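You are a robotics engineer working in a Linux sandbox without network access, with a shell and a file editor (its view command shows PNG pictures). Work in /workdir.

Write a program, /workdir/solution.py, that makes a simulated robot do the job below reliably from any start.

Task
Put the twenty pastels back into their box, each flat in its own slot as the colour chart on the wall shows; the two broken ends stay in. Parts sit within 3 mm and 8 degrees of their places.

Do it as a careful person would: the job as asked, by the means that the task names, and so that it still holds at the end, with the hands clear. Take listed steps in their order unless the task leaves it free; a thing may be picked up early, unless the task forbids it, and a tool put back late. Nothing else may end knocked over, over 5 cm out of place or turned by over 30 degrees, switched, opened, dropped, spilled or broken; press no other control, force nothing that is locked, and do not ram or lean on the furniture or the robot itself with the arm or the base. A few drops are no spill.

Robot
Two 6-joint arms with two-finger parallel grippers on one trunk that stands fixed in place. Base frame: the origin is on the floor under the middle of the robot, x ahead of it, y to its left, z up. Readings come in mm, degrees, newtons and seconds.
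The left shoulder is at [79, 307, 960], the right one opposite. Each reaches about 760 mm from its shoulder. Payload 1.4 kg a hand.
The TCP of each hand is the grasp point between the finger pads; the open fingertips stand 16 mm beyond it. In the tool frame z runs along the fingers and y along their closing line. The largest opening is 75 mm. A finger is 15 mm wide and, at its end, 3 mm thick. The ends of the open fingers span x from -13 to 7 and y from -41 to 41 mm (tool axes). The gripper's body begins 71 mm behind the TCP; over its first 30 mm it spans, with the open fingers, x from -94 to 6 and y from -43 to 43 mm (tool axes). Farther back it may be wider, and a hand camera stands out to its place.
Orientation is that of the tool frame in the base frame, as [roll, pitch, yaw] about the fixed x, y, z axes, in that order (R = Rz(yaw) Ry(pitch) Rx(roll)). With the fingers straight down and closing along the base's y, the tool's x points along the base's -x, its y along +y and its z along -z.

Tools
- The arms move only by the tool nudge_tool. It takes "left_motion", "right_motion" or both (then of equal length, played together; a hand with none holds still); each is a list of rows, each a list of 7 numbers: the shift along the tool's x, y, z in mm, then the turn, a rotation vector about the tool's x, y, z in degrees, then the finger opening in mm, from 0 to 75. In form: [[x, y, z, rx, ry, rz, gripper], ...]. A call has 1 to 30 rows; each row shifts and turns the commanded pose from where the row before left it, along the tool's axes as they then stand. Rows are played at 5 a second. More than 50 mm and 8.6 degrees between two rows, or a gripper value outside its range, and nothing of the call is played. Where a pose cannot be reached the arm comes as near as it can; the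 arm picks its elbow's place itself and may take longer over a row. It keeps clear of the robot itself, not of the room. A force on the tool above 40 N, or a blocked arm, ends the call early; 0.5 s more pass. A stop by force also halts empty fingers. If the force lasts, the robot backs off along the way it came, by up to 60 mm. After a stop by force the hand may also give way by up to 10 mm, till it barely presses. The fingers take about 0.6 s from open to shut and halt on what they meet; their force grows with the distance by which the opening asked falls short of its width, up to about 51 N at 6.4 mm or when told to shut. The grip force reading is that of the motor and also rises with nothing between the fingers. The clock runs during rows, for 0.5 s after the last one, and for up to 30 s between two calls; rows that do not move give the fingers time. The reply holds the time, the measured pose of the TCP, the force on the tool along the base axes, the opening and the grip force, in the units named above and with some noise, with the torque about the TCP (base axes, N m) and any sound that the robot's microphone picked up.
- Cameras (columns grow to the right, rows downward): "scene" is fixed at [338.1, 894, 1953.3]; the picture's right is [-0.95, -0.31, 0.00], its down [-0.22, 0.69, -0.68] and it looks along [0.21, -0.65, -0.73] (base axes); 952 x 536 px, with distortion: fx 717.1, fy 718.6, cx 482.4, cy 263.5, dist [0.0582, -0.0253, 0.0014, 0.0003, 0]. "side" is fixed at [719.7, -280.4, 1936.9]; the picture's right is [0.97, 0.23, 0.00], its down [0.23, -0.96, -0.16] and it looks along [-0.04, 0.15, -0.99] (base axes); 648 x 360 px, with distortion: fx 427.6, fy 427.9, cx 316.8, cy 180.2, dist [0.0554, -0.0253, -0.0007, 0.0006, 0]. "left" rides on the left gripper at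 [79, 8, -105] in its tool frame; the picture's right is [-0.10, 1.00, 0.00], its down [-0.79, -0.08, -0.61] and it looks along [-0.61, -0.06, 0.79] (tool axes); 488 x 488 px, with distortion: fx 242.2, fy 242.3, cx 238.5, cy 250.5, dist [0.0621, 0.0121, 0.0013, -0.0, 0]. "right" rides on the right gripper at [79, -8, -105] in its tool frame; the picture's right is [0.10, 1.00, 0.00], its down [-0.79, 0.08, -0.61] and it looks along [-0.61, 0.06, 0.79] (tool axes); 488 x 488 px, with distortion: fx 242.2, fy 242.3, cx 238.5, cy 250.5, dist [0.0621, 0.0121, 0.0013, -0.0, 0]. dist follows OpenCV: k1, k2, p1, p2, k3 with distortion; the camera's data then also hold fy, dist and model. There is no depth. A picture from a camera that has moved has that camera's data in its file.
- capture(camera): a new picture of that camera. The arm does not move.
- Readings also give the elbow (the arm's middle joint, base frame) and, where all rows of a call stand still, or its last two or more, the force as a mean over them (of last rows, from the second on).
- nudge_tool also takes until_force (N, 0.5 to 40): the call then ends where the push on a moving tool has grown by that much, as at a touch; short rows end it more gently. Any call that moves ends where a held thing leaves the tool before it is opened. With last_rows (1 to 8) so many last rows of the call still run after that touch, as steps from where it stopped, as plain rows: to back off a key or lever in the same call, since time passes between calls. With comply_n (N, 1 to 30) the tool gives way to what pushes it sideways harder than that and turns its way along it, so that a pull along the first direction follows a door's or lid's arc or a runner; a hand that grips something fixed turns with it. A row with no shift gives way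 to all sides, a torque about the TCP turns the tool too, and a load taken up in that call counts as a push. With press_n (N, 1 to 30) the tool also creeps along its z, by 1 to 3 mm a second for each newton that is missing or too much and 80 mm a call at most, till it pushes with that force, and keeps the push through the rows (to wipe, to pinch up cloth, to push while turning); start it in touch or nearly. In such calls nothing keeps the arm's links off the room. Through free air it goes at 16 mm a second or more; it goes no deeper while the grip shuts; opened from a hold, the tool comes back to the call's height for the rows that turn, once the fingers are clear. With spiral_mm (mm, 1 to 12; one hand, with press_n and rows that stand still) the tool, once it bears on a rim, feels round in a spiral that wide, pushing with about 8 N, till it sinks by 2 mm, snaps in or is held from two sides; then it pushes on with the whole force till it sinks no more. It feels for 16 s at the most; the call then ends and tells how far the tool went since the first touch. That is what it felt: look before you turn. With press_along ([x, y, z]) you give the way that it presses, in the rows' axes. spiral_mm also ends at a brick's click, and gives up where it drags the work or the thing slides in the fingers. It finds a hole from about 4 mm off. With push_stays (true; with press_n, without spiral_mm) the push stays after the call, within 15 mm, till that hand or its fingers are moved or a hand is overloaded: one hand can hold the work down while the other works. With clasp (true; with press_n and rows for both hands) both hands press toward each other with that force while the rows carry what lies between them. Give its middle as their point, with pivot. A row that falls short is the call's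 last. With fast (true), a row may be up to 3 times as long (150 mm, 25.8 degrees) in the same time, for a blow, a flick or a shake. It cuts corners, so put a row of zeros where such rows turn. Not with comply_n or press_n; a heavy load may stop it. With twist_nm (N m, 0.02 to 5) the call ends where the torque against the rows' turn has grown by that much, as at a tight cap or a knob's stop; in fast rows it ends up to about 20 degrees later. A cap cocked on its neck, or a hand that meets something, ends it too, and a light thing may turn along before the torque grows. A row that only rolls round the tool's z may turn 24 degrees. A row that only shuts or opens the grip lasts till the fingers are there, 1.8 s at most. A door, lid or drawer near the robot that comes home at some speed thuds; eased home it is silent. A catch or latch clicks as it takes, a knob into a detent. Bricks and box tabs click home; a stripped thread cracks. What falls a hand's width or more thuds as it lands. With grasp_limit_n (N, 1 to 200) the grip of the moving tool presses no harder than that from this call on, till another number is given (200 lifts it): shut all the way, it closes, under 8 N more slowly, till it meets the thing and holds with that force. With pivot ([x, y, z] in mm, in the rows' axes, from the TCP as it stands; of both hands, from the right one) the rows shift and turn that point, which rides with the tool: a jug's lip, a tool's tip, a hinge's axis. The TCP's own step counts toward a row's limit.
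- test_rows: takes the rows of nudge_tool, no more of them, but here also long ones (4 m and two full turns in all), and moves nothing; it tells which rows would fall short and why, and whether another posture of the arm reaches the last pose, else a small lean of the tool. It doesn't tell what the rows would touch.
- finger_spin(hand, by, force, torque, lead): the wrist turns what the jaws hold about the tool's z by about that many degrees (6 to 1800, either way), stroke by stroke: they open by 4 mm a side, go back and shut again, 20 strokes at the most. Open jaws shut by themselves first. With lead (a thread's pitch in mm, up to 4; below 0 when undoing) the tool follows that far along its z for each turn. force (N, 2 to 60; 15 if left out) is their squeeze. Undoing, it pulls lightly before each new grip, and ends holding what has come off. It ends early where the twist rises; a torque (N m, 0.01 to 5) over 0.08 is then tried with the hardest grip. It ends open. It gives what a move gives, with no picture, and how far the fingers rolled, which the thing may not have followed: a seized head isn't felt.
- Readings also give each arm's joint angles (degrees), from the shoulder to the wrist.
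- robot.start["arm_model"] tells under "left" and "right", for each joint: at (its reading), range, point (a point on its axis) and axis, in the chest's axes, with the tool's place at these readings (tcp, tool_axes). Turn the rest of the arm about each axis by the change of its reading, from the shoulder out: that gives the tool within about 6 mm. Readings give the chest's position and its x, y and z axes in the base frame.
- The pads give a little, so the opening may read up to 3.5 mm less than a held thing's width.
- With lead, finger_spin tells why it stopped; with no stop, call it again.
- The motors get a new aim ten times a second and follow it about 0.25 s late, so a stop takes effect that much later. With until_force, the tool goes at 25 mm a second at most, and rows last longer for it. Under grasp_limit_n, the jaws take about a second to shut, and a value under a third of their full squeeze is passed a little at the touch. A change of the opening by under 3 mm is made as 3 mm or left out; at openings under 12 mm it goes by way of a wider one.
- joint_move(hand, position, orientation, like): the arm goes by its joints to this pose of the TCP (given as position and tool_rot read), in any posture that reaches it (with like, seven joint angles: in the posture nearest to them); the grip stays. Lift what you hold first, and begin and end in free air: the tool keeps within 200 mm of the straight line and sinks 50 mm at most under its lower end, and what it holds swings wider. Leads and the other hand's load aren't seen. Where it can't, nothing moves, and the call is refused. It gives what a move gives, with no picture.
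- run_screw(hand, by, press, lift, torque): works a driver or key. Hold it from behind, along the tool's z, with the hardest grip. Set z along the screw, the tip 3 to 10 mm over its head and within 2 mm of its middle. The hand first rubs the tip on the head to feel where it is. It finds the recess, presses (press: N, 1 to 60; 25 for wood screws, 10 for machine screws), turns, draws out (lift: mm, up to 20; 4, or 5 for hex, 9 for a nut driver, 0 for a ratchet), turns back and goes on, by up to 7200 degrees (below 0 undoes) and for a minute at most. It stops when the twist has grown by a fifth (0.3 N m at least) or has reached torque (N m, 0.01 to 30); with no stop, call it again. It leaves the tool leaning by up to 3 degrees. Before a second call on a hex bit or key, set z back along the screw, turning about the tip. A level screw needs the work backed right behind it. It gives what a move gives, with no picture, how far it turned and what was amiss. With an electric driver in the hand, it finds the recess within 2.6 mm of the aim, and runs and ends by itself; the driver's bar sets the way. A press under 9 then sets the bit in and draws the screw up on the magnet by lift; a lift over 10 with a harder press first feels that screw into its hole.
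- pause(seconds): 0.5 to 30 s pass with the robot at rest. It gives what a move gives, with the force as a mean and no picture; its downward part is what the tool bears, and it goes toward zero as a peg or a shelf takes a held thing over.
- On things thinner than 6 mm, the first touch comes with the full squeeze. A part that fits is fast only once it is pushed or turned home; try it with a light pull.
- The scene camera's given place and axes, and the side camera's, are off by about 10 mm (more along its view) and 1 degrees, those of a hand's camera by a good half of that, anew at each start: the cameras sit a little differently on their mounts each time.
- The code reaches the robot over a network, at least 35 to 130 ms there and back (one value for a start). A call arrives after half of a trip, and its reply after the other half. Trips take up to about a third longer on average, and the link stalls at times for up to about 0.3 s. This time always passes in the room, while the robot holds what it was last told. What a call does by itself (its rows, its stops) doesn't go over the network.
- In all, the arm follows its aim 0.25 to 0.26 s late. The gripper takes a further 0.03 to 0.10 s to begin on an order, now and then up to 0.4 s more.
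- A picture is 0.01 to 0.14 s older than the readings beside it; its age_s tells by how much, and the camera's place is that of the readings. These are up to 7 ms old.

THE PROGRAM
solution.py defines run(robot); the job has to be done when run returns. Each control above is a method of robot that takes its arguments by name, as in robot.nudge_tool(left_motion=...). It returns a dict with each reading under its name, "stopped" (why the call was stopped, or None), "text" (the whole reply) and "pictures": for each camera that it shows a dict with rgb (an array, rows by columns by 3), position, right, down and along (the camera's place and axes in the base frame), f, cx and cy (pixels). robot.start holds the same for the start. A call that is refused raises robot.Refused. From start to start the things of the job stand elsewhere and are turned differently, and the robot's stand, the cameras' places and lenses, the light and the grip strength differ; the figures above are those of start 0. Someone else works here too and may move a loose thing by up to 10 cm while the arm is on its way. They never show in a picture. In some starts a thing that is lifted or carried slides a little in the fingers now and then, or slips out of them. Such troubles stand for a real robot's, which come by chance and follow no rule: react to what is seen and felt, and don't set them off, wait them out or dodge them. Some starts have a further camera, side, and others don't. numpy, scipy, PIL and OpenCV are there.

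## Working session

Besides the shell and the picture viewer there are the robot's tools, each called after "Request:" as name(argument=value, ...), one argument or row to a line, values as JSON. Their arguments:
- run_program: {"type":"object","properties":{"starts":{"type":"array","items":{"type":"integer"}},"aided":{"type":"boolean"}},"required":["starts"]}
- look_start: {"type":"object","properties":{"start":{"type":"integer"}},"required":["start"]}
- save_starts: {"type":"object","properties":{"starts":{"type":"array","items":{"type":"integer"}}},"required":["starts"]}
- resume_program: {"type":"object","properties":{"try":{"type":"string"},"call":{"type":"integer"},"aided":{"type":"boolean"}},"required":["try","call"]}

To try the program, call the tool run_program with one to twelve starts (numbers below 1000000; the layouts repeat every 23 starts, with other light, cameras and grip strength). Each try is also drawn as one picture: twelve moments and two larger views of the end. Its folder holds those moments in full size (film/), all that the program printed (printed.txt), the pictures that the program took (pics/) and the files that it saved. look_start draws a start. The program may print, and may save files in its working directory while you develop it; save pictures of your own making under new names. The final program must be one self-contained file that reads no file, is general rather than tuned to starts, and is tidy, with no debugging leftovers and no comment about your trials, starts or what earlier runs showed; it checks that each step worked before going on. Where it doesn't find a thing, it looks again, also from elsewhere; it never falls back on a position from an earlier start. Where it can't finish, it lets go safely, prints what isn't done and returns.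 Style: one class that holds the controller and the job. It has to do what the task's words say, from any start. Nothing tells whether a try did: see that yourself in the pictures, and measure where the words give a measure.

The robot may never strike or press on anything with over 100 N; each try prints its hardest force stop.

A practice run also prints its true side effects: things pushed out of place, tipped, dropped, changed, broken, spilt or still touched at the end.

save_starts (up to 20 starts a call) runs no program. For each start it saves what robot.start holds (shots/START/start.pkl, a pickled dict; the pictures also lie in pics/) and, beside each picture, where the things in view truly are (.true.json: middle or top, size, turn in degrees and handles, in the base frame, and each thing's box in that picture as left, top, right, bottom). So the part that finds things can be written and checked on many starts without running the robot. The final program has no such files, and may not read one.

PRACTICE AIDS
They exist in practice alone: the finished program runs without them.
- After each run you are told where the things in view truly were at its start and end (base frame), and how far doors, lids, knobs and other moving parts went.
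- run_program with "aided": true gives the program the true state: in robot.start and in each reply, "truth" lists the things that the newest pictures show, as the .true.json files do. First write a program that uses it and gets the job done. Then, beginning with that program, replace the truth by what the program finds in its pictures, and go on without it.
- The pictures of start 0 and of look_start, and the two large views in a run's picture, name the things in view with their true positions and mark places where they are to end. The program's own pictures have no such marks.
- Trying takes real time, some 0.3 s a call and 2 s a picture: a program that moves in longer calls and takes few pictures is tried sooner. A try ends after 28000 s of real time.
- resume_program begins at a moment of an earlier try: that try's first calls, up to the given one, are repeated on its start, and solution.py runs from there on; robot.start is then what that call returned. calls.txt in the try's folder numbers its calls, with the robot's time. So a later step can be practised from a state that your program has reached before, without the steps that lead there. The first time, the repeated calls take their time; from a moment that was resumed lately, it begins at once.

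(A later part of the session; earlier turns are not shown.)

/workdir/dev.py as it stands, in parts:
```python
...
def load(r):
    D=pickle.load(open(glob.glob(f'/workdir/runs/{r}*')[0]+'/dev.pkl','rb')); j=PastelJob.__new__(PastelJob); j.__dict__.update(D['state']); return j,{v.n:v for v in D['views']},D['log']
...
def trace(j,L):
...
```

```bash
cd /workdir && cat p5_move.py p7_act.py x3.py
```

```text
    # ------------------------------------------------------------------ moving

    def note(self, arm, reply):
        """Take over what a move's reply says about this arm."""
        arm.q = self.read_joints(arm, reply)
        arm.slack = np.where(np.abs(arm.q - arm.aim) > 0.15, np.tanh((arm.q - arm.aim) / 0.3), arm.slack)
        arm.width, arm.tip = reply[arm.hand + '_gripper_width'], self.tip_pose(arm, arm.q, arm.slack)

    def jump(self, arm, q):
        """Go by the joints; afterwards the robot's aim is known for certain."""
        arm.aim, pose = q, self.chain(arm, q)[0]
        self.note(arm, self.robot.joint_move(hand=arm.hand, position=pose[:3, 3].tolist(), like=np.insert(q, 2, 0).tolist(),
                                             orientation=Rotation.from_matrix(pose[:3, :3]).as_euler('xyz', True).tolist()))

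    def play(self, arm, aims, opening=None, **options):
        """Send joint aims as rows. If the robot breaks off, the hand is raised and Mishap tells of it."""
        arm.opening = arm.opening if opening is None else float(opening)
        rows = []
        for aim in aims:
            step = inverse(self.chain(arm, arm.aim)[0]) @ self.chain(arm, aim)[0]
            shift, spin = step[:3, 3], turn_of(step[:3, :3])
            count = int(max(np.linalg.norm(shift) / 48, np.degrees(np.linalg.norm(spin)) / 8.4)) + 1
            rows += [[*(shift @ turn(spin * k / count) / count).tolist(), *np.degrees(spin / count).tolist(), arm.opening]
                     for k in range(count)]
            arm.aim = aim
        for first in range(0, len(rows), 30):
            reply = self.robot.nudge_tool(**{arm.hand + '_motion': rows[first:first + 30]}, **options)
            self.note(arm, reply)
            if reply['stopped']:
                self.jump(arm, self.nearest_joints(arm, raised(arm.tip, max(CARRY - height_of(arm.tip), 0))))
                raise Mishap(f'the {arm.hand} arm was stopped: {reply["stopped"]}')

    def way(self, arm, start, goal, pace=5.0):
        """Aims from one set of joint angles to another, with the fingertips' height changing evenly."""
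        count = int((np.abs(goal - start) / (0.8, 1, 1, 1.2, 1.2, 1.6)).max() / pace) + 1
        low, high = (self.tip_pose(arm, q)[2, 3] for q in (start, goal))
        aims = []
        for part in np.arange(1, count) / count:
            tip = self.tip_pose(arm, start + part * (goal - start))
            aims.append(self.nearest_joints(arm, raised(tip, low + part * (high - low) - tip[2, 3])))
        return aims + [goal]

    def route(self, arm, goal):
        """Aims that take the hand up to the carrying height, across, and down to these joint angles."""
        stops = [arm.aim]
        for q in (arm.aim, goal):
            tip = self.tip_pose(arm, q)
            if height_of(tip) < CARRY - 5:
                stops.append(self.nearest_joints(arm, raised(tip, CARRY - height_of(tip))))
        stops.append(goal)
        return [aim for a, b in zip(stops, stops[1:]) for aim in self.way(arm, a, b)]

    def travel(self, arm, tip, opening=None):
        q = self.nearest_joints(arm, tip)
        aims = self.route(arm, q)
        self.play(arm, aims[:-1] + [q + arm.lag * np.sign(q - ([arm.aim] + aims)[-2])] * 3, opening)

    def settle(self, arm, tip, free=True):
        """Go the last bit to a pose: each joint takes a run-up and is aimed beyond its goal by what friction keeps back."""
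        way = np.sign(self.nearest_joints(arm, tip) - arm.q)
        q = self.nearest_joints(arm, tip, -0.8 * way)
        start = q - way * np.maximum(np.abs(q - arm.q), 1.0)
        back = [start - way * arm.lag * (np.abs(q - arm.q) < 1.0)] * 2
        self.play(arm, back + list(np.linspace(start, q, 6) + way * arm.lag) + [q + way * arm.lag])
        if free:
            arm.lag = arm.lag + 0.3 * np.clip((q - arm.q) * way, -0.7, 0.7)

    def push(self, arm, tips, opening=None, **options):
        """Lead the hand through these poses against whatever resists, with the joints' friction made up for."""
        aims, last = [], arm.q
        for tip in tips:
            q = self.nearest_joints(arm, tip, arm.slack)
            aims.append(q + arm.lag * np.clip((q - last) / 0.2, -1, 1))
        self.play(arm, aims, opening, **options)

    def rise(self, arm, height, opening=None):
        q = self.nearest_joints(arm, raised(arm.tip, height - height_of(arm.tip)))
        lag = arm.lag * np.clip((q - arm.q) / 0.5, -1, 1)
        self.play(arm, [aim + lag for aim in self.way(arm, arm.q, q, 1.5) + [q]], opening)

    def fingers(self, arm, opening, rows=3, **options):
        """Move the fingers, with the arm resting where it is."""
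        self.play(arm, [arm.q] * rows, opening, **options)

    @staticmethod
    def around(arm, bearing, distance, height, yaw, lean, roll):
        """A pose given from the arm's foot, mirrored for the left arm."""
        angle = np.radians(-arm.side * bearing)
        place = arm.point[0, :2] + distance * np.array([np.cos(angle), np.sin(angle)])
        return tool_pose((*place, TABLE + height), -arm.side * (bearing + yaw), lean, -arm.side * roll)

    def look(self, arm):
        picture = self.robot.capture(camera=arm.hand)['pictures'][arm.hand]
        q = self.refine_joints(arm, arm.q, self.picture_pose(picture) @ inverse(arm.mount))
        arm.q, arm.tip = q, self.tip_pose(arm, q, arm.slack)
        return Record(arm=arm, q=q, slack=arm.slack, rgb=np.asarray(picture['rgb']), tones=None, tip=arm.tip,
                      pose=self.camera_pose(arm, q, arm.slack), clear=self.clear_mask(arm, arm.width))

    def use(self, arm):
        """Get the other arm out of this one's way."""
        for other in self.arms:
            if other is not arm and apart(other.tip, self.around(other, *REST)) > 40:
                self.travel(other, self.around(other, *REST))

    def survey(self):
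        """Look over the table with both hands, and calibrate the arms and their cameras from the pictures."""
        views = []
        for arm in self.arms:
            self.jump(arm, self.nearest_joints(arm, self.around(arm, *REST)))
        for arm in self.arms:
            self.use(arm)
            own = []
            for pose in SURVEY:
                self.travel(arm, self.around(arm, *pose), 75)
                own.append(self.look(arm))
            self.find_fingers(arm, own)
            for view in own:
                view.pose, view.clear = self.camera_pose(arm, view.q, view.slack), self.clear_mask(arm, 75)
            arm.wood = np.median([self.wood_tone(view)[:2] for view in own], 0)
            views += own
        views = self.calibrate(views)
        for arm in self.arms:
            arm.tip = self.tip_pose(arm, arm.q, arm.slack)
        return views

    # ------------------------------------------------------------------ handling the pastels

    def find_near(self, view, pastel):
        """The pastel's pose on the table, as seen from close by around where it was; None if it isn't there."""
        poses = [pose for _, pose in self.blobs(view, [pastel], flat(*pastel.pose[:2, 3], 0, TABLE + SIDE / 2), 70)]
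        for pose in sorted(poses, key=lambda pose: apart(pose, pastel.pose)) + [pastel.pose]:
            colour = self.top_colour(view, pose, pastel.length)
            seen = colour is not None and self.fit_pastel(view, pose, pastel.length, colour, (5, 5, 0, 0, 0, 8), 3)
            if seen and seen.misfit < 0.2 and self.unlike(pastel, colour, seen.length) < 4:
                pastel.seen = seen
                return seen.pose @ flat(0, 0, 180 * (seen.pose[:2, 0] @ pastel.pose[:2, 0] < 0), 0)
        return None

    def pick(self, pastel, grasp):
        arm = grasp.arm
        self.use(arm)
        self.travel(arm, raised(self.grasp_pose(pastel.pose, grasp), 30), self.grasp_opening(pastel, grasp)[0])
        expected, pastel.pose = pastel.pose, self.find_near(self.look(arm), pastel)
        if pastel.pose is None or apart(pastel.pose, expected) > 12 or pastel.pose[:2, 0] @ expected[:2, 0] < 0.97:
            raise Mishap(f'the {pastel.name} pastel is not where it was')
        goal, aim = self.grasp_pose(pastel.pose, grasp), 0.0
        for attempt in range(5):
            if attempt:
                self.rise(arm, 28)
            self.settle(arm, raised(goal, aim))
            miss = arm.tip[2, 3] - goal[2, 3]
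            self.say('settle', apply(inverse(goal), arm.tip[:3, 3]), 'z', miss, arm.lag)
            if abs(miss) < 1 + 0.2 * attempt:
                break
            aim -= 0.2 * miss
        self.fingers(arm, 0, 7, grasp_limit_n=GRIP)
        hold = inverse(arm.tip) @ pastel.pose
        nominal = inverse(self.grasp_pose(pastel.pose, Record(turn=grasp.turn, lean=grasp.lean, roll=0))) @ pastel.pose
        arm.held = Record(pastel=pastel, grasp=grasp, pose=frame(nominal[:3, :3], hold[:3, 3] * (1, 0, 1)))
        self.say('grip', arm.width, self.robot.last[arm.hand + '_gripper_force'], 'hold', hold[:3, 3])
        self.rise(arm, 40)
        self.say('lifted', arm.width)

    def lay(self, arm, pose):
        tip = pose @ inverse(arm.held.pose)
        self.travel(arm, raised(tip, 25))
        self.settle(arm, raised(tip, -1), False)
        pastel = arm.held.pastel
        pastel.pose = flat(*(arm.tip @ arm.held.pose)[:2, 3], yaw_of(arm.tip @ arm.held.pose), TABLE + SIDE / 2)
        self.say('lay', height_of(arm.tip @ arm.held.pose) - 5)
        self.fingers(arm, min(arm.width + 16, 75))
        arm.held = None
        self.rise(arm, 40)

    def ferry(self, pastel):
        grasp, spot = self.plan_ferrying(pastel)
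        self.say('ferry', pastel.name, grasp.arm.hand, grasp.turn, grasp.lean, grasp.roll, pastel.pose[:2, 3], spot[:2, 3])
        self.pick(pastel, grasp)
        self.look(grasp.arm)
        self.lay(grasp.arm, spot)

    # ------------------------------------------------------------------ handling the box

    def watch(self, place, yaw=0):
        """A picture of this place of the table from the nearer arm."""
        arm = min(self.arms, key=lambda arm: np.hypot(*(place[:2] - arm.point[0, :2])))
        x, y = place[:2] - arm.point[0, :2]
        lean = np.clip((np.hypot(x, y) - 450) / 4, 0, 30) if yaw == 0 else 0
        self.use(arm)
        self.travel(arm, self.around(arm, -arm.side * np.degrees(np.arctan2(y, x)), np.clip(np.hypot(x, y), 300, 470 + 3.3 * lean),
                                     105, yaw, lean, 0), 75)
        return self.look(arm)

    def find_box(self):
        views = []
        for yaw in (0, 60, -60):
            views.append(self.watch(self.box[:3, 3], yaw))
            box = self.fit_box(views, self.box)
            box = self.fit_box(views, self.spot_box(views)) if box is None else box
            if box is not None:
                self.box = box
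                return
        raise Mishap('the box is not where it was')

    def stroke(self, start, goal, along, height):
        """The arm, and its poses from first to last, for leading the box by both fingertips at this place of it."""
        def tip(box, lean):
            return box @ tool_pose((along + 6 * np.cos(np.radians(lean)), 0, height + 6 * np.sin(np.radians(lean))), 0, lean)

        options = []
        for arm in self.arms:
            leans = [next((lean for lean in range(30, 47, 2) if self.ease(arm, tip(box, lean)) > 0), None) for box in (start, goal)]
            if None not in leans:
                options.append((sum(leans) + 0.01 * arm.side * -start[1, 3], arm, leans))
        if not options:
            return None, None
        _, arm, leans = min(options, key=lambda option: option[0])
        change = inverse(start) @ goal
        return arm, [tip(start @ frame(turn(part * turn_of(change[:3, :3])), part * change[:3, 3]), np.interp(part, (0, 1), leans))
                     for part in np.linspace(0, 1, int(apart(start, goal) / 11) + 2)]

    def pull_box(self):
        arm, tips = self.stroke(self.box, self.work, self.pastels[9].slot[0], FOAM - 5)
        if arm is None:
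            raise Mishap('the box is out of reach')
        self.use(arm)
        self.travel(arm, raised(tips[0], 30), 64)
        box = self.fit_box([self.look(arm)], self.box)
        self.say('pull', arm.hand, None if box is None else apply(inverse(self.box), box[:3, 3]), np.degrees(np.arcsin(tips[0][0, 2])))
        self.settle(arm, raised(tips[0], -5), False)
        self.say('down', apply(inverse(tips[0]), arm.tip[:3, 3]), height_of(arm.tip) - height_of(tips[0]))
        self.look(arm)
        self.push(arm, [raised(tip, -7) for tip in tips + tips[-1:]])
        self.say('end', arm.tip[:3, 3] - tips[-1][:3, 3])
        self.look(arm)
        self.fingers(arm, 64, 1)
        self.rise(arm, CARRY)
        self.box = self.work
        self.find_box()

def refresh(j):
    for p,c in zip(j.pastels,CHART): p.slot=np.array(c[3:5]); p.slot_length=c[5]; p.length=c[2]
    for a in j.arms: a.lag=getattr(a,'lag',LAG)
def ins(j,p,BACK=3,OVER=5,DOWN=5):
    g=j.plan_placing(p)
    if g is None: j.ferry(p); g=j.plan_placing(p)
    arm=g.arm; j.pick(p,g); j.look(arm); j.mark()
    entry=j.find_entry(j.box,p,arm,g.lean); hold=arm.held.pose@flat(0,0,g.turn,0)
    tip=lambda tilt,back,rise: j.slot_pose(j.box,p,entry,tilt,back,rise)@inverse(hold)
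    def rep(s,tilt):
        P=inverse(j.box)@arm.tip@hold; R=inverse(j.box)@j.slot_pose(j.box,p,entry,tilt,(0,0),0)
        j.say(s,'back',(R[:2,3]-P[:2,3])*entry.corner,'rise',P[2,3]-R[2,3],'rot',np.degrees(turn_of(P[:3,:3]@R[:3,:3].T)),'F',j.robot.last[arm.hand+'_wrist_force'])
    j.say('INSERT',p.name,arm.hand,g.lean,entry.turn,entry.corner)
    j.travel(arm,tip(1,(BACK+3,BACK+3),20)); b=j.fit_box([j.look(arm)],j.box); j.say('box',apply(inverse(j.box),b[:3,3])[:2],yaw_of(b)-yaw_of(j.box)); j.box=b
    j.settle(arm,tip(1,(BACK,BACK),-3),False); rep('land',1); j.look(arm)
    j.push(arm,[tip(1,np.ones(2)*(BACK-(BACK+OVER)*f),-3-DOWN*f) for f in (.2,.4,.6,.8,1,1)]); rep('slide',1); j.look(arm)
    j.push(arm,[tip(1-f,(-OVER+2*f,-OVER+2*f),-3-DOWN) for f in (.2,.4,.6,.8,1,1)]); rep('level',0); j.look(arm)
    j.fingers(arm,14); rep('open',0); arm.held=None; j.rise(arm,55); p.home=True; j.look(arm)
    j.say('truth',[(t['centre'],t['yaw'],t['tilt']) for t in j.views[-1].truth if t['name']==p.name+' pastel'])
def experiment(j):
    refresh(j)
    for k in (19,9,8,18,7,17): ins(j,j.pastels[k])
    j.mark()
```

```bash
cd /workdir && cat p6_plan.py harness.py dev.py mk.py
```

```text
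    # ------------------------------------------------------------------ planning

    def map_table(self, views):
        """Note for each place how far it is from the table's edge and from the things that are not of the job."""
        tones, seen, self.grid = self.table_map(views, TABLE)
        free = seen & (np.abs(tones[..., :2]) < (0.25, 0.38)).all(2)
        free |= self.box_distance(self.box, self.grid) < 12
        for pastel in self.pastels:
            if pastel.pose is not None:
                free |= self.pastel_distance(pastel, self.grid) < 10
        free = cv2.morphologyEx(np.uint8(free), cv2.MORPH_CLOSE, np.ones((4, 4)))
        self.room = 4 * (distance_transform_edt(free) - distance_transform_edt(1 - free))

    def table_room(self, points):
        return map_coordinates(self.room, ((points[..., :2] - self.grid[0, 0, :2]) / 4).T, order=1).T

    @staticmethod
    def box_distance(box, points):
        return (np.abs(apply(inverse(box), points)[..., :2]) - BOX).max(-1)

    @staticmethod
    def pastel_distance(pastel, points):
        local = apply(inverse(pastel.pose), points)
        return np.hypot(np.maximum(np.abs(local[..., 0]) - pastel.length / 2 + 3, 0), local[..., 1]) - SIDE / 2

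    def loose_room(self, points, pastel, boxes):
        """How far points are from the other pastels on the table and from the box at these poses."""
        return np.min([self.box_distance(box, points) for box in boxes]
                      + [self.pastel_distance(other, points) for other in self.pastels
                         if other is not pastel and other.pose is not None and not other.home], 0)

    @staticmethod
    def grasp_pose(pose, grasp):
        height = TABLE + BITE + 6 * abs(np.sin(np.radians(grasp.lean)))
        return tool_pose((*pose[:2, 3], height), yaw_of(pose) + grasp.turn, grasp.lean, grasp.roll)

    def grasp_ease(self, pose, grasp):
        tip = self.grasp_pose(pose, grasp)
        ease = self.ease(grasp.arm, raised(tip, 25))
        return ease if ease < 0 else min(ease, self.ease(grasp.arm, tip))

    def grasp_opening(self, pastel, grasp):
        """The opening that leaves the fingers most room around the pastel, and that room."""
        tip = self.grasp_pose(pastel.pose, grasp)
        width = pastel.length + 3 if grasp.turn % 180 else SIDE
        options = []
        for play in (10, 8, 6, 4):
            points = apply(tip, [(x, side * (width / 2 + play + 4), 0) for x in (-12, 0, 10) for side in (-1, 1)])
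            options.append((min(play, self.loose_room(points, pastel, [self.box]).min()), min(width + 2 * play, 75)))
        return max(options)[::-1]

    @staticmethod
    def slot_pose(box, pastel, entry, tilt, back=(0, 0), rise=0.0):
        """The pastel with its leading corner in the slot's corner, at the foam's top, or set back and raised from there."""
        rotation = Rotation.from_euler('YX', tilt * entry.corner * (ROLL, -PITCH), degrees=True).as_matrix()
        length = min(pastel.slot_length - 1.5, pastel.length + 5)
        loose = pastel.slot_length - length > 4
        corner = pastel.slot + entry.corner * ((SLOT_WIDTH / 2 - back[0], length / 2 + (0 if loose else 0.75 - back[1])))
        middle = np.r_[-entry.corner * (SIDE, length) / 2, SIDE / 2]
        return box @ frame(rotation, (*corner, FOAM + rise)) @ flat(*middle[:2], entry.turn, middle[2])

    def find_entry(self, box, pastel, arm, lean):
        """How this arm can best bring the pastel into its slot, holding it with that lean; None if it can't."""
        hold = inverse(self.grasp_pose(np.eye(4), Record(turn=0, lean=lean, roll=0))) @ flat(0, 0, 0, TABLE + SIDE / 2)
        drift = apply(inverse(self.work), box[:3, 3])[0]
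        options = []
        for yaw, across in product((90, -90), (1, -1)):
            entry = Record(turn=yaw, corner=np.array([across, np.sign(pastel.slot[1])]))
            if across * pastel.slot[0] > 80:
                continue
            ease = np.inf
            for tilt, rise in ((1, 20), (1, 0), (0.5, -4)):
                if ease > 0:
                    ease = min(ease, self.ease(arm, self.slot_pose(box, pastel, entry, tilt, (3, 3), rise) @ inverse(hold)))
            if ease > 0:
                entry.merit = min(ease, 8) - 0.2 * across * drift
                options.append(entry)
        return max(options, key=lambda entry: entry.merit, default=None)

    def placers(self, box, pastel):
        """For each arm that reaches the pastel's slot, the grasp with the least lean that does."""
        leans = [next((lean for lean in LEANS if self.find_entry(box, pastel, arm, lean)), None) for arm in self.arms]
        return [Record(arm=arm, turn=0, lean=lean, roll=0) for arm, lean in zip(self.arms, leans) if lean is not None]

    def plan_work(self):
        """Choose where the box has to be drawn for the arms to reach all of its slots."""
        outline = np.array([(x * BOX[0], y * BOX[1], 0) for x in np.linspace(-1, 1, 9) for y in (-1, 1)])
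        options = []
        for slant in (0, -0.09, 0.09, -0.18, 0.18):
            poses = []
            for distance in range(0, 400, 8):
                pose = self.home @ flat(-distance, slant * distance, 0, 0)
                room = self.table_room(apply(pose, outline if slant else outline[:2] * (1, 0.6, 1)))
                if distance > 30 and room.min() < 1:
                    break
                poses.append((distance, pose))
            for distance, pose in poses[::-4][:3]:
                self.work = pose
                lean = max(min((abs(grasp.lean) for grasp in self.placers(pose, self.pastels[k])), default=90) for k in (0, 10))
                options.append((lean + 50 * abs(slant) + 0.02 * distance, pose))
        self.work = min(options, key=lambda option: option[0])[1]

    def lane(self):
        """Poses of the box on its way to where it is filled."""
        return [frame(self.work[:3, :3], place) for place in np.linspace(self.box[:3, 3], self.work[:3, 3], 12)]

    def plan_placing(self, pastel):
        """A grasp by which the pastel can go straight into its slot, or None."""
        options = []
        for lean in LEANS:
            for arm, turn in product(self.arms, (0, 180)):
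                grasp = Record(arm=arm, turn=turn, lean=lean, roll=0)
                ease = self.grasp_ease(pastel.pose, grasp)
                entry = ease > 0 and self.grasp_opening(pastel, grasp)[1] > 1 and self.find_entry(self.box, pastel, arm, lean)
                if entry:
                    options.append((min(ease, 6) + entry.merit - 0.4 * abs(lean), grasp))
        return max(options, key=lambda option: option[0], default=(0, None))[1]

    def find_spot(self, pastel, grasp, placer):
        """A free pose on the table where the one grasp can lay the pastel and the other take it, or None."""
        places = self.grid[::4, ::4].reshape(-1, 3)
        far = np.max([np.hypot(*(places - arm.point[0])[:, :2].T) for arm in (grasp.arm, placer.arm)], 0)
        usable = (self.table_room(places) > 25) & (far < 620)
        places, far, boxes, spots = places[usable], far[usable], self.lane(), []
        for yaw in range(0, 180, 30):
            points = places[:, None] + apply(flat(0, 0, yaw, 0), [(x, 0, 0) for x in (-25, -12, 0, 12, 25)])
            room = np.minimum(self.loose_room(points, pastel, boxes), self.table_room(points) - 10).min(1)
            cost = np.abs(far - 400) + 0.2 * np.hypot(*(places - self.work[:3, 3])[:, :2].T) - 12 * np.minimum(room, 32)
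            spots += [(cost[k], flat(*places[k, :2], yaw, TABLE + SIDE / 2)) for k in np.nonzero(room > 22)[0]]
        level = Record(arm=grasp.arm, turn=grasp.turn, lean=grasp.lean, roll=0)
        for _, spot in sorted(spots, key=lambda option: option[0])[:300]:
            poses = (spot, spot @ flat(0, 0, 180, 0))
            if any(self.grasp_ease(pose, placer) > 3 for pose in poses):
                for pose in poses:
                    if self.grasp_ease(pose, level) > 2:
                        return pose
        return None

    def plan_ferrying(self, pastel):
        """A grasp, and a free spot where it can lay the pastel, if possible for an arm that reaches its slot."""
        grasps = []
        for arm, turn, lean, roll in product(self.arms, (0, 180, 90, 270), (0, 14, 26, 38, -14, -26), (0, 10, -10)):
            grasp = Record(arm=arm, turn=turn, lean=lean, roll=roll)
            ease = self.grasp_ease(pastel.pose, grasp)
            if ease > 0:
                room = self.grasp_opening(pastel, grasp)[1]
                grasps.append((abs(lean) + 1.5 * abs(roll) + 20 * bool(turn % 180) - 2 * min(ease, 6) - 8 * min(room, 5), grasp))
        placers = self.placers(self.lane()[-1], pastel)
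        options = [(cost + 0.7 * abs(placer.lean) + 6 * (placer.arm is not grasp.arm), grasp, placer)
                   for cost, grasp in sorted(grasps, key=lambda option: option[0])[:5] for placer in placers]
        options += [(cost + 100, grasp, Record(arm=grasp.arm, turn=0, lean=0, roll=0)) for cost, grasp in grasps]
        for _, grasp, placer in sorted(options, key=lambda option: option[0])[:14]:
            spot = self.find_spot(pastel, grasp, placer)
            if spot is not None:
                return grasp, spot
        raise Mishap(f'there is no way to fetch the {pastel.name} pastel')


import pickle, time, traceback
np.set_printoptions(suppress=True, linewidth=220, formatter={'float': lambda x: f'{x:.2f}'})
class Spy:
    def __init__(s, robot): s.r=robot; s.start=robot.start; s.Refused=robot.Refused; s.log=[]; s.n=0; s.last=robot.start
    def __getattr__(s, name):
        def call(**k):
            r=getattr(s.r,name)(**k); s.n+=1
            s.log.append((s.n,name,k,{a:b for a,b in r.items() if a not in('pictures','text')}))
            if 'time_s' in r and name!='capture': s.last=r
            return r
        return call
class Dev(PastelJob):
    views=[]; marks={}
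    def look(s, arm):
        v=PastelJob.look(s,arm); v.n=s.robot.n; v.truth=s.robot.log[-1][3].get('truth'); v.box=getattr(s,'box',None); v.homes=[p.home for p in s.pastels]; v.held=arm.held and (arm.held.pastel.index,arm.held.pose.copy()); v.width=arm.width; s.views.append(v); return v
    def say(s,*a): print(f'[{s.robot.n} {s.robot.last.get("time_s",0):.0f}s]',*[f'{x:.2f}' if isinstance(x,float) else x for x in a])
    def state(s): return {k:v for k,v in s.__dict__.items() if k not in('robot','dbg')}
    def mark(s): s.marks[s.robot.n]=pickle.dumps(s.state())
    def dump(s):
        for v in s.views: v.tones=None
        pickle.dump(dict(views=s.views,log=s.robot.log,state=s.state(),marks=s.marks),open('dev.pkl','wb'))
def run(robot):
    if RESUME: j=Dev.__new__(Dev); j.robot=Spy(robot)
    else: j=Dev(Spy(robot))
    try:
        if RESUME:
            import base64,zlib; j.robot.n=RESUME[0]; j.__dict__.update(pickle.loads(zlib.decompress(base64.b64decode(RESUME[1]))))
        experiment(j)
    except Exception: traceback.print_exc(file=__import__('sys').stdout)
    finally: j.dump()
import pickle,sys,time,glob,os
from PIL import Image
def source():
    parts=sorted(glob.glob('/workdir/p[0-9]*_*.py')); s=open(parts[0]).read()
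    s=s.replace("\n\n\ndef turn(vector)","\n"+open('/workdir/consts.py').read()+"\n\ndef turn(vector)",1)
    return s+''.join(open(p).read() for p in parts[1:])
open('/workdir/v/_src.py','w').write(source()); exec(compile(source(),'/workdir/v/_src.py','exec'))
np.set_printoptions(suppress=True,linewidth=220,formatter={'float':lambda x:f'{x:6.2f}'})
def oldlog(path):
    L=pickle.load(open(path+'/log.pkl','rb')); j=PastelJob.__new__(PastelJob); j.robot=Record(start=L[0][2]); j.arms=[j.make_arm(h) for h in HANDS]
    import kin
    V=[]; last=L[0][2]; C=None; A={h:kin.Arm(last,h) for h in HANDS}
    for n,k,r in L:
        if 'left_position' in r: last=r; C=k.get('C')
        for a in j.arms:
            if n=='capture' and a.hand in r['pictures']:
                q=j.refine_joints(a,j.read_joints(a,last),j.picture_pose(r['pictures'][a.hand])@inverse(a.mount)); qc=np.degrees(A[a.hand].ik(C[a.hand],np.radians(q))[0]); sl=np.tanh((q-qc)/.3)
                V.append(Record(arm=a,q=q,qc=qc,slack=sl,rgb=r['pictures'][a.hand]['rgb'],pose=j.camera_pose(a,q),truth=r.get('truth'),width=last[a.hand+'_gripper_width']))
    for a in j.arms:
        j.find_fingers(a,[v for v in V if v.arm is a and v.width>70][:12])
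    for v in V: v.clear=j.clear_mask(v.arm,v.width); v.pose=j.camera_pose(v.arm,v.q,v.slack)
    return j,V
def show(ims,name='a',cols=None):
    if isinstance(ims,list):
        cols=cols or len(ims); ims=ims+[ims[0]*0]*(-len(ims)%cols); ims=np.vstack([np.hstack(ims[i:i+cols]) for i in range(0,len(ims),cols)])
    Image.fromarray(np.clip(ims,0,255).astype(np.uint8)).save(f'/workdir/v/{name}.png')
RUNS=[f'runs/007_start{s}' for s in range(101,109)]+['runs/006_start0','runs/006_start35']
def truth_of(V):
    T={}
    for v in V:
        for t in v.truth or []: T[t['name'].replace(' pastel','')]=t
    return T
def calibrated(r):
    if not os.path.exists(r+'/cal.pkl'):
        j,V=oldlog(r); W=j.calibrate([v for v in V if v.width>70][:24]); pickle.dump((j.arms,W,j.dbg),open(r+'/cal.pkl','wb'))
    j=PastelJob.__new__(PastelJob); j.arms,W,j.dbg=pickle.load(open(r+'/cal.pkl','rb')); return j,W
def prep(j,W):
    for a in j.arms:
        a.wood=np.array([.39,.56]); U=[v for v in W if v.arm is a]
        a.wood=np.median([j.wood_tone(v)[:2] for v in U],0)
        for v in U: v.tones=None
def similarity(A,B):
    M,_=cv2.estimateAffinePartial2D(np.float32(A),np.float32(B),method=cv2.LMEDS); return M
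def outline(im,j,v,pose,L,z=1,col=(255,255,255),off=(0,0)):
    c=(j.pixels(v,apply(pose,j.corners(L)))+.5-off)*z-.5; cv2.polylines(im,[np.round(cv2.convexHull(c.astype(np.float32))*16).astype(np.int32)],True,col,1,cv2.LINE_AA,4); return tuple(c.max(0).astype(int))
def mkp(j): j.pastels=[Record(name=n,colour=np.array(c),length=L,slot=np.array([x,y],float),slot_length=sl,home=False,pose=None) for n,c,L,x,y,sl in CHART]
def load(r):
    D=pickle.load(open(glob.glob(f'/workdir/runs/{r}*')[0]+'/dev.pkl','rb')); j=PastelJob.__new__(PastelJob); j.__dict__.update(D['state']); return j,{v.n:v for v in D['views']},D['log']
def bright(im,g=.6): return (255*(im/255)**g).astype(np.uint8)
def trace(j,L):
    C={}; Q={}; out=[]
    for n,name,k,r in L:
        if name=='joint_move': C[k['hand']]=frame(Rotation.from_euler('xyz',k['orientation'],degrees=True).as_matrix(),k['position'])
        for a in j.arms:
            rows=k.get(a.hand+'_motion')
            if rows:
                A=[j.ideal_joints(a,C[a.hand])]
                for row in rows: C[a.hand]=C[a.hand]@twist(row[:6]); A.append(j.ideal_joints(a,C[a.hand]))
                out.append(Record(n=n,arm=a,aims=np.array(A),q0=Q[a.hand],q=j.ideal_joints(a,j.read_pose(a,r)),r=r))
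            if a.hand+'_position' in r and name!='capture': Q[a.hand]=j.ideal_joints(a,j.read_pose(a,r))
    return out
import sys,pickle,base64,zlib
from dev import source
s=source()+open('harness.py').read()+open(sys.argv[1]).read()
R=None
if len(sys.argv)>2:
    n=int(sys.argv[3]); R=(n,base64.b64encode(zlib.compress(pickle.load(open(sys.argv[2]+'/dev.pkl','rb'))['marks'][n])).decode())
s+=f'\nRESUME={R!r}\n'; compile(s,'s','exec'); open('solution.py','w').write(s)
```

```bash
cd /workdir && cut -c1-260 runs/011_start109/printed.txt | head -90
```

```text
[147 300s] settle [-4.88 -4.94 -1.28] z 1.95 [0.59 1.41 0.74 0.74 0.89 0.83]
[149 304s] settle [-0.42 -4.68 -0.58] z 0.63 [0.80 1.62 0.95 0.95 1.10 1.04]
[150 306s] grip 9.30 19.20 hold [0.31 7.67 -2.32]
[151 308s] lifted 9.30
[152 308s] INSERT dark brown left 8 -90 [1.00 -1.00]
[154 312s] box [-1.41 -3.04] -0.47
[155 314s] land back [-4.56 -5.30] rise 4.52 rot [-0.80 -2.37 2.23] F [-1.3, 0.3, 6.4]
[157 316s] slide back [-5.47 -6.19] rise 5.17 rot [0.27 -0.73 2.06] F [-8.7, 7.4, 4.9]
[159 318s] level back [-4.24 -7.35] rise 6.21 rot [0.94 -2.06 1.64] F [4.4, -2.3, 5.9]
[161 319s] open back [-11.42 -16.62] rise 10.47 rot [-0.15 -4.50 3.22] F [-5.2, 6.6, 0.1]
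[163 320s] truth [([366.0, -7.0, 784.0], -82.0, 9)]
[166 327s] settle [3.08 -9.50 -3.56] z 3.56 [0.62 1.83 1.16 0.74 0.89 1.25]
[168 331s] settle [6.92 -2.85 -2.46] z 2.46 [0.58 2.04 1.37 0.95 0.95 1.46]
[170 335s] settle [8.16 -3.12 -0.61] z 0.61 [0.56 2.25 1.58 1.16 0.99 1.67]
[171 337s] grip 9.30 28.20 hold [-17.84 6.99 -1.49]
[172 338s] lifted 9.30
[173 338s] INSERT black left 0 -90 [1.00 1.00]
[175 342s] box [-0.29 -0.14] 0.32
[176 344s] land back [7.88 13.54] rise -0.73 rot [-1.23 0.01 2.74] F [2.4, -5.0, 10.5]
[178 346s] slide back [-3.16 5.50] rise -4.30 rot [0.27 -0.74 0.95] F [-7.0, 3.2, 4.1]
[180 348s] level back [-2.62 6.38] rise -1.28 rot [0.12 -2.27 2.49] F [5.4, -3.7, 0.9]
[182 349s] open back [-3.14 9.35] rise -1.04 rot [0.40 -3.62 3.78] F [-1.0, 2.5, -0.1]
[184 351s] truth [([355.0, 55.0, 780.0], 96.0, 0)]
[187 357s] settle [-1.92 -4.47 -3.15] z 3.15 [0.67 2.46 1.79 0.95 0.95 1.88]
[189 361s] settle [2.02 -3.48 -0.70] z 0.70 [0.77 2.67 2.00 1.16 0.97 2.09]
[190 363s] grip 9.30 31.20 hold [-7.90 5.14 -2.28]
[191 364s] lifted 9.00
[192 364s] INSERT dark grey left 0 -90 [-1.00 1.00]
[194 370s] box [3.73 -7.45] -1.28
[195 372s] land back [-1.54 2.39] rise -4.58 rot [2.44 -0.62 0.38] F [-1.1, -2.7, 11.8]
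[197 374s] slide back [-2.47 -1.74] rise -3.57 rot [-0.16 -2.20 0.68] F [3.5, -4.3, -2.2]
[199 376s] level back [10.47 7.48] rise -1.70 rot [-0.68 -3.25 0.74] F [-6.3, 3.8, 4.2]
[201 378s] open back [8.90 7.79] rise -4.53 rot [0.22 -3.97 2.06] F [-0.5, 1.3, -1.2]
[203 379s] truth [([385.0, 49.0, 777.0], -86.0, 13)]
[207 392s] settle [0.36 1.52 0.51] z -0.51 [0.39 1.26 0.79 0.86 0.63 0.62]
[208 394s] grip 9.00 31.30 hold [-1.59 -0.83 -0.53]
[209 395s] lifted 9.00
[210 395s] INSERT sienna right 0 90 [-1.00 -1.00]
[212 399s] box [8.30 1.31] -0.07
[213 402s] land back [2.43 7.33] rise 9.56 rot [0.64 -0.87 0.36] F [-1.6, 1.7, 7.2]
[215 404s] slide back [4.57 7.63] rise 6.71 rot [1.96 -2.52 0.54] F [1.1, 5.7, 8.7]
[217 406s] level back [4.81 7.01] rise 10.05 rot [2.30 -2.37 0.04] F [-5.2, -4.2, 5.9]
[219 407s] open back [2.73 6.03] rise 4.37 rot [1.70 -1.82 0.28] F [2.9, 3.4, 0.3]
[221 408s] truth [([388.0, 1.0, 794.0], -87.0, 4)]
[225 419s] settle [-5.62 -3.74 -0.67] z 0.67 [0.86 2.88 2.21 0.95 1.04 2.30]
[226 421s] grip 9.00 31.50 hold [2.33 6.46 -0.85]
[227 423s] lifted 9.00
[228 423s] INSERT umber left 0 -90 [-1.00 1.00]
[230 428s] box [4.81 -3.88] 0.32
[231 430s] land back [-0.97 2.09] rise -4.30 rot [1.91 -0.36 0.40] F [-2.8, -1.8, 9.4]
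[233 432s] slide back [-2.33 -1.93] rise -0.93 rot [-0.30 -2.26 0.43] F [4.2, -5.2, -1.8]
[235 434s] level back [10.84 7.08] rise -1.46 rot [-0.92 -3.18 0.69] F [-6.4, 4.7, 3.2]
[237 435s] open back [9.28 8.14] rise -5.50 rot [-0.23 -3.51 1.92] F [-2.4, 3.7, -0.3]
[239 437s] truth [([420.0, 50.0, 780.0], -84.0, 0)]
[242 445s] settle [-1.64 -9.28 -4.53] z 4.53 [1.07 3.02 2.06 0.95 0.90 2.51]
Traceback (most recent call last):
  File "solution.py", line 1072, in run
    experiment(j)
    ~~~~~~~~~~^^^
  File "solution.py", line 1096, in experiment
    for k in (19,9,8,18,7,17): ins(j,j.pastels[k])
                               ~~~^^^^^^^^^^^^^^^^
  File "solution.py", line 1081, in ins
    arm=g.arm; j.pick(p,g); j.look(arm); j.mark()
               ~~~~~~^^^^^
  File "solution.py", line 953, in pick
    self.settle(arm, raised(goal, aim))
    ~~~~~~~~~~~^^^^^^^^^^^^^^^^^^^^^^^^
  File "solution.py", line 710, in settle
    self.play(arm, back + list(np.linspace(start, q, 6) + way * arm.lag) + [q + way * arm.lag])
    ~~~~~~~~~^^^^^^^^^^^^^^^^^^^^^^^^^^^^^^^^^^^^^^^^^^^^^^^^^^^^^^^^^^^^^^^^^^^^^^^^^^^^^^^^^^
  File "solution.py", line 677, in play
    raise Mishap(f'the {arm.hand} arm was stopped: {reply["stopped"]}')
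<run_path>.Mishap: the left arm was stopped: stopped in row 9 (left hand): the force on the tool passed its limit at 40 N (the readings are from after the stop); the commanded pose is now the measured one
```

```bash
cd /workdir && cat > t43.py <<'E'
from dev import *
j,V,L=load('009_start109')
j2,V2,L2=load('011_start109')
L=[l for l in L if l[0]<=144]+L2
for t in trace(j,L):
    if t.n>100 and t.n<185 and t.arm.hand=='left':
        print(t.n,t.arm.hand,len(t.aims)-1,'aim',t.aims[-1],'aim-q',t.aims[-1]-t.q,'dir',np.sign(t.aims[-1]-t.aims[max(-5,-len(t.aims))]).astype(int), t.r['stopped'])
E
python3 t43.py; grep -n "" runs/009_start109/calls.txt | sed -n 120,146p | cut -c1-250
```

```text
107 left 22 aim [ 47.35  42.64  87.65  53.82  90.68  18.93] aim-q [  0.28   1.20   0.96  -1.28   0.46   0.99] dir [ 1  1  1 -1  1  1] None
109 left 9 aim [ 46.51  45.99  89.28  48.83  89.07  19.15] aim-q [ -0.38   1.30   1.03  -1.12  -0.40   0.88] dir [-1  1  1 -1 -1  1] None
110 left 3 aim [ 47.11  41.50  86.18  54.11  89.59  18.06] aim-q [  0.04  -1.35  -0.40   0.13   0.08  -0.08] dir [ 1 -1 -1  1  1 -1] None
111 left 9 aim [ 46.51  46.20  89.38  48.52  90.73  19.15] aim-q [ -0.38   0.61   1.32  -1.44   0.66   0.79] dir [-1  1  1 -1  1  1] None
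112 left 4 aim [ 47.10  41.82  85.71  54.99  89.90  18.13] aim-q [  0.03  -1.60  -0.53   0.57  -0.02  -0.09] dir [ 1 -1 -1  1 -1 -1] None
113 left 9 aim [ 46.51  46.05  89.31  48.74  89.07  19.15] aim-q [ -0.33   1.41   0.85  -0.95  -0.43   0.82] dir [-1  1  1 -1 -1  1] None
114 left 4 aim [ 47.05  41.39  86.36  53.95  89.63  18.11] aim-q [  0.02  -1.46  -0.48   0.32   0.09  -0.08] dir [ 1 -1 -1  1  1 -1] None
115 left 9 aim [ 46.51  46.22  89.39  48.48  90.73  19.15] aim-q [ -0.32   0.99   1.44  -1.50   0.71   0.94] dir [-1  1  1 -1  1  1] None
116 left 7 aim [ 46.83  45.24  87.94  49.99  90.01  18.21] aim-q [ -0.03  -0.04  -0.17  -0.17   0.13  -0.02] dir [0 0 0 0 0 0] None
117 left 5 aim [ 47.02  40.59  84.90  56.96  89.72  17.96] aim-q [  0.07  -1.78  -0.21   0.17  -0.14  -0.14] dir [ 1 -1 -1  1 -1 -1] None
119 left 10 aim [ 24.83  38.41  96.87  49.10  90.97  24.62] aim-q [ -0.12   1.14   0.78  -0.87   0.59   0.70] dir [-1  1  1 -1  1  1] None
120 left 9 aim [ 24.17  41.42  98.50  44.45  89.36  24.70] aim-q [ -0.62   1.09   0.93  -0.84  -0.43   0.74] dir [-1  1  1 -1 -1  1] None
121 left 3 aim [ 24.79  40.33  97.57  45.29  89.79  23.96] aim-q [ -0.20  -0.03   0.11  -0.08  -0.01   0.10] dir [ 1 -1 -1  1  1 -1] None
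122 left 5 aim [ 25.12  35.36  94.36  52.39  89.92  23.64] aim-q [  0.10  -1.52  -0.63   0.52   0.14  -0.13] dir [ 1 -1 -1  1  1 -1] None
123 left 15 aim [ 29.68  47.84  78.66  57.79  90.90 -56.29] aim-q [  0.37   1.45   0.43  -0.86   0.72  -0.76] dir [ 1  1  1 -1  1 -1] None
125 left 9 aim [ 29.89  50.82  80.57  52.88  90.95 -57.22] aim-q [  0.47   1.30   1.24  -1.46   1.02  -0.68] dir [ 1  1  1 -1  1 -1] None
126 left 3 aim [ 29.13  46.60  77.23  58.27  89.77 -56.46] aim-q [ -0.05  -1.00  -0.92   0.53  -0.08   0.02] dir [-1 -1 -1  1 -1  1] None
127 left 9 aim [ 29.90  51.06  80.70  52.51  90.95 -57.22] aim-q [  0.43   1.13   1.44  -1.46   0.88  -0.63] dir [ 1  1  1 -1  1 -1] None
128 left 7 aim [ 29.47  49.93  79.27  53.97  90.07 -56.59] aim-q [  0.08  -0.00   0.09  -0.26   0.11  -0.02] dir [0 0 0 0 0 0] None
129 left 5 aim [ 29.08  45.75  75.88  60.60  89.80 -56.53] aim-q [ -0.10  -1.60  -0.50   0.29  -0.17   0.13] dir [-1 -1 -1  1 -1  1] None
131 left 11 aim [ 22.50  49.95  75.73  58.65  91.00  -7.72] aim-q [ -0.20   0.67   1.47  -1.29   0.66   1.17] dir [-1  1  1 -1  1  1] None
132 left 9 aim [ 21.82  52.36  77.61  54.35  89.39  -7.64] aim-q [ -0.48   0.94   1.60  -1.59  -0.38   0.44] dir [-1  1  1 -1 -1  1] None
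133 left 3 aim [ 22.30  51.43  76.00  55.94  89.77  -8.08] aim-q [ -0.16   0.03   0.04  -0.07  -0.01   0.14] dir [ 1 -1 -1  1  1 -1] None
134 left 4 aim [ 22.58  47.55  72.74  61.99  89.90  -8.41] aim-q [  0.06  -1.62   0.02  -0.09   0.13  -0.14] dir [ 1 -1 -1  1  1 -1] None
135 left 14 aim [ 30.47  57.13  61.33  39.73 106.76  30.36] aim-q [  0.21   1.07   1.31  -1.60   0.74   0.47] dir [ 1  1  1 -1  1  1] None
137 left 9 aim [ 29.81  59.91  64.26  34.00 105.17  29.15] aim-q [ -0.67   1.14   1.89  -1.89  -0.65  -0.93] dir [-1  1  1 -1 -1 -1] None
139 left 21 aim [ 47.66  29.60 116.32  15.84 113.33  47.28] aim-q [  0.71  -1.00   1.93  -0.26   0.06   1.39] dir [ 1 -1  1 -1  1  1] None
141 left 1 aim [ 46.99  30.64 114.32  16.17 113.28  46.09] aim-q [  0.03  -0.05   0.16  -0.19  -0.09  -0.14] dir [-1  1 -1  1 -1 -1] None
142 left 7 aim [ 46.54  23.62 110.09  26.39 113.42  45.88] aim-q [ -0.24  -1.61  -0.24   0.25   0.01  -0.28] dir [-1 -1 -1  1  1 -1] None
143 left 19 aim [ 34.23  65.96  26.57  90.97  89.26  -1.33] aim-q [ -1.29   3.83  -4.38   4.39  -2.26  -3.75] dir [-1  1 -1  1 -1 -1] None
145 left 15 aim [ 22.53  42.01  88.64  45.83  89.72  -7.71] aim-q [ -1.13   2.73  -1.17   1.62  -1.33  -3.01] dir [-1  1  1 -1  1  1] None
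147 left 9 aim [ 21.79  44.93  91.08  40.52  87.91 -11.88] aim-q [ -1.28   2.47  -0.85   1.63  -1.70  -3.42] dir [-1  1  1 -1 -1 -1] None
148 left 4 aim [ 23.48  38.83  89.77  43.25  89.75  -8.36] aim-q [ -0.87   0.19  -2.39   3.11  -1.26  -2.10] dir [ 1 -1 -1  1  1  1] None
149 left 9 aim [ 21.58  45.18  89.41  42.18  87.70 -12.09] aim-q [ -1.43   2.70  -2.84   2.83  -1.98  -3.15] dir [-1  1 -1  1 -1 -1] None
150 left 7 aim [ 23.01  42.47  92.25  39.35  89.67  -8.94] aim-q [ -0.67   0.22  -1.31   1.91  -1.00  -1.87] dir [0 0 0 0 0 0] None
151 left 5 aim [ 24.10  36.66  89.94  45.02  90.83  -7.01] aim-q [ -0.67   0.51  -3.28   3.38  -0.89  -2.05] dir [ 1 -1 -1  1  1  1] None
153 left 15 aim [ 43.98  55.75  63.77  70.33  79.49 -41.31] aim-q [ -0.40   0.88   1.12   1.04  -1.59  -3.25] dir [ 1  1  1 -1  1 -1] None
155 left 9 aim [ 42.62  58.79  63.39  67.65  77.24 -43.52] aim-q [ -0.98   2.18   2.15  -0.02  -2.14  -3.64] dir [-1  1  1 -1 -1 -1] None
157 left 6 aim [ 42.52  62.50  55.49  71.88  77.23 -43.58] aim-q [ -0.88   2.89  -0.24  -0.25  -1.65  -3.30] dir [-1  1 -1  1  1 -1] None
159 left 6 aim [ 46.71  45.66  82.56  46.92  85.83 -38.40] aim-q [ -0.28  -0.66   2.62  -2.80  -1.37  -1.39] dir [ 1 -1  1 -1  1  1] None
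161 left 3 aim [ 47.02  46.52  79.53  49.89  87.18 -36.89] aim-q [ -0.43   0.21   0.50   1.68  -1.56  -1.75] dir [ 1  1 -1  1  1  1] None
162 left 4 aim [ 47.82  42.61  75.56  53.72  88.90 -35.09] aim-q [ -0.56  -2.38   0.54   1.58  -1.89  -1.59] dir [ 1 -1 -1  1  1  1] None
164 left 18 aim [-11.51  50.28  75.76  58.91  91.87 -12.79] aim-q [ -0.40   5.55  -5.51   3.52   0.67  -1.48] dir [-1  1  1 -1  1  1] None
166 left 9 aim [ -9.53  52.96  76.24  53.84  89.61 -14.17] aim-q [  0.19   5.51  -6.99   3.57  -0.27  -2.65] dir [ 1  1 -1 -1 -1 -1] None
167 left 3 aim [ -9.94  43.65  80.66  54.35  89.99 -11.30] aim-q [ -0.16   3.69  -5.74   4.68   0.00  -1.05] dir [-1 -1  1  1  1  1] None
168 left 9 aim [-11.26  53.24  76.07  55.45  91.70 -14.38] aim-q [ -0.50   5.57  -7.12   4.80   1.09  -2.72] dir [-1  1 -1  1  1 -1] None
169 left 3 aim [-10.33  43.55  80.35  55.12  90.43 -11.40] aim-q [  0.03   3.55  -5.52   4.74  -0.12  -1.26] dir [ 1 -1  1 -1 -1  1] None
170 left 9 aim [-11.22  53.50  75.89  55.58  91.76 -14.59] aim-q [ -0.52   5.72  -7.60   5.15   1.09  -2.59] dir [-1  1 -1  1  1 -1] None
171 left 7 aim [-10.71  47.78  83.49  50.43  90.67 -12.00] aim-q [ -0.23   2.40  -4.99   3.29   0.07  -1.22] dir [0 0 0 0 0 0] None
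172 left 5 aim [-10.17  39.35  84.24  54.72  90.40 -10.48] aim-q [  0.02   2.99  -6.20   4.56  -0.22  -1.30] dir [ 1 -1 -1  1 -1  1] None
174 left 15 aim [ 37.10  44.91  85.78  61.76  78.21 -47.91] aim-q [ -1.16   1.25   0.52   1.46  -1.74  -3.72] dir [ 1  1  1 -1 -1 -1] None
176 left 9 aim [ 35.66  47.60  86.69  58.11  78.14 -51.12] aim-q [ -1.69   2.56   1.71  -0.03   0.25  -5.55] dir [-1  1  1 -1 -1 -1] None
178 left 6 aim [ 34.94  49.42  81.46  60.85  80.30 -51.82] aim-q [ -1.46   2.74  -1.41   1.26   0.51  -3.64] dir [-1  1 -1  1  1 -1] None
180 left 6 aim [ 41.20  38.86  95.50  46.94  91.02 -43.07] aim-q [ -0.73  -1.22   1.50  -0.59  -0.64  -2.12] dir [ 1 -1  1 -1  1  1] None
182 left 3 aim [ 41.92  40.25  93.64  47.77  91.61 -40.84] aim-q [ -0.70   0.16  -0.37   0.86  -1.27  -1.86] dir [ 1  1 -1  1  1  1] None
183 left 5 aim [ 42.93  34.18  89.46  54.68  93.04 -39.00] aim-q [ -0.86  -1.62  -0.42   1.79  -1.38  -2.27] dir [ 1 -1 -1  1  1 -1] None
120:120 251.8 s nudge_tool
121:121 253.0 s nudge_tool
122:122 254.7 s nudge_tool
123:123 258.6 s nudge_tool
124:124 258.7 s capture
125:125 261.1 s nudge_tool
126:126 262.3 s nudge_tool
127:127 264.7 s nudge_tool
128:128 266.7 s nudge_tool
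129:129 268.3 s nudge_tool
130:130 268.4 s capture
131:131 271.2 s nudge_tool
132:132 273.6 s nudge_tool
133:133 274.8 s nudge_tool
134:134 276.2 s nudge_tool
135:135 279.6 s nudge_tool
136:136 279.7 s capture
137:137 282.2 s nudge_tool
138:138 282.2 s capture
139:139 287.2 s nudge_tool
140:140 287.3 s capture
141:141 288.1 s nudge_tool
142:142 290.1 s nudge_tool
143:143 294.1 s nudge_tool
144:144 294.1 s capture
145:145 297.2 s nudge_tool
146:146 297.3 s capture
```

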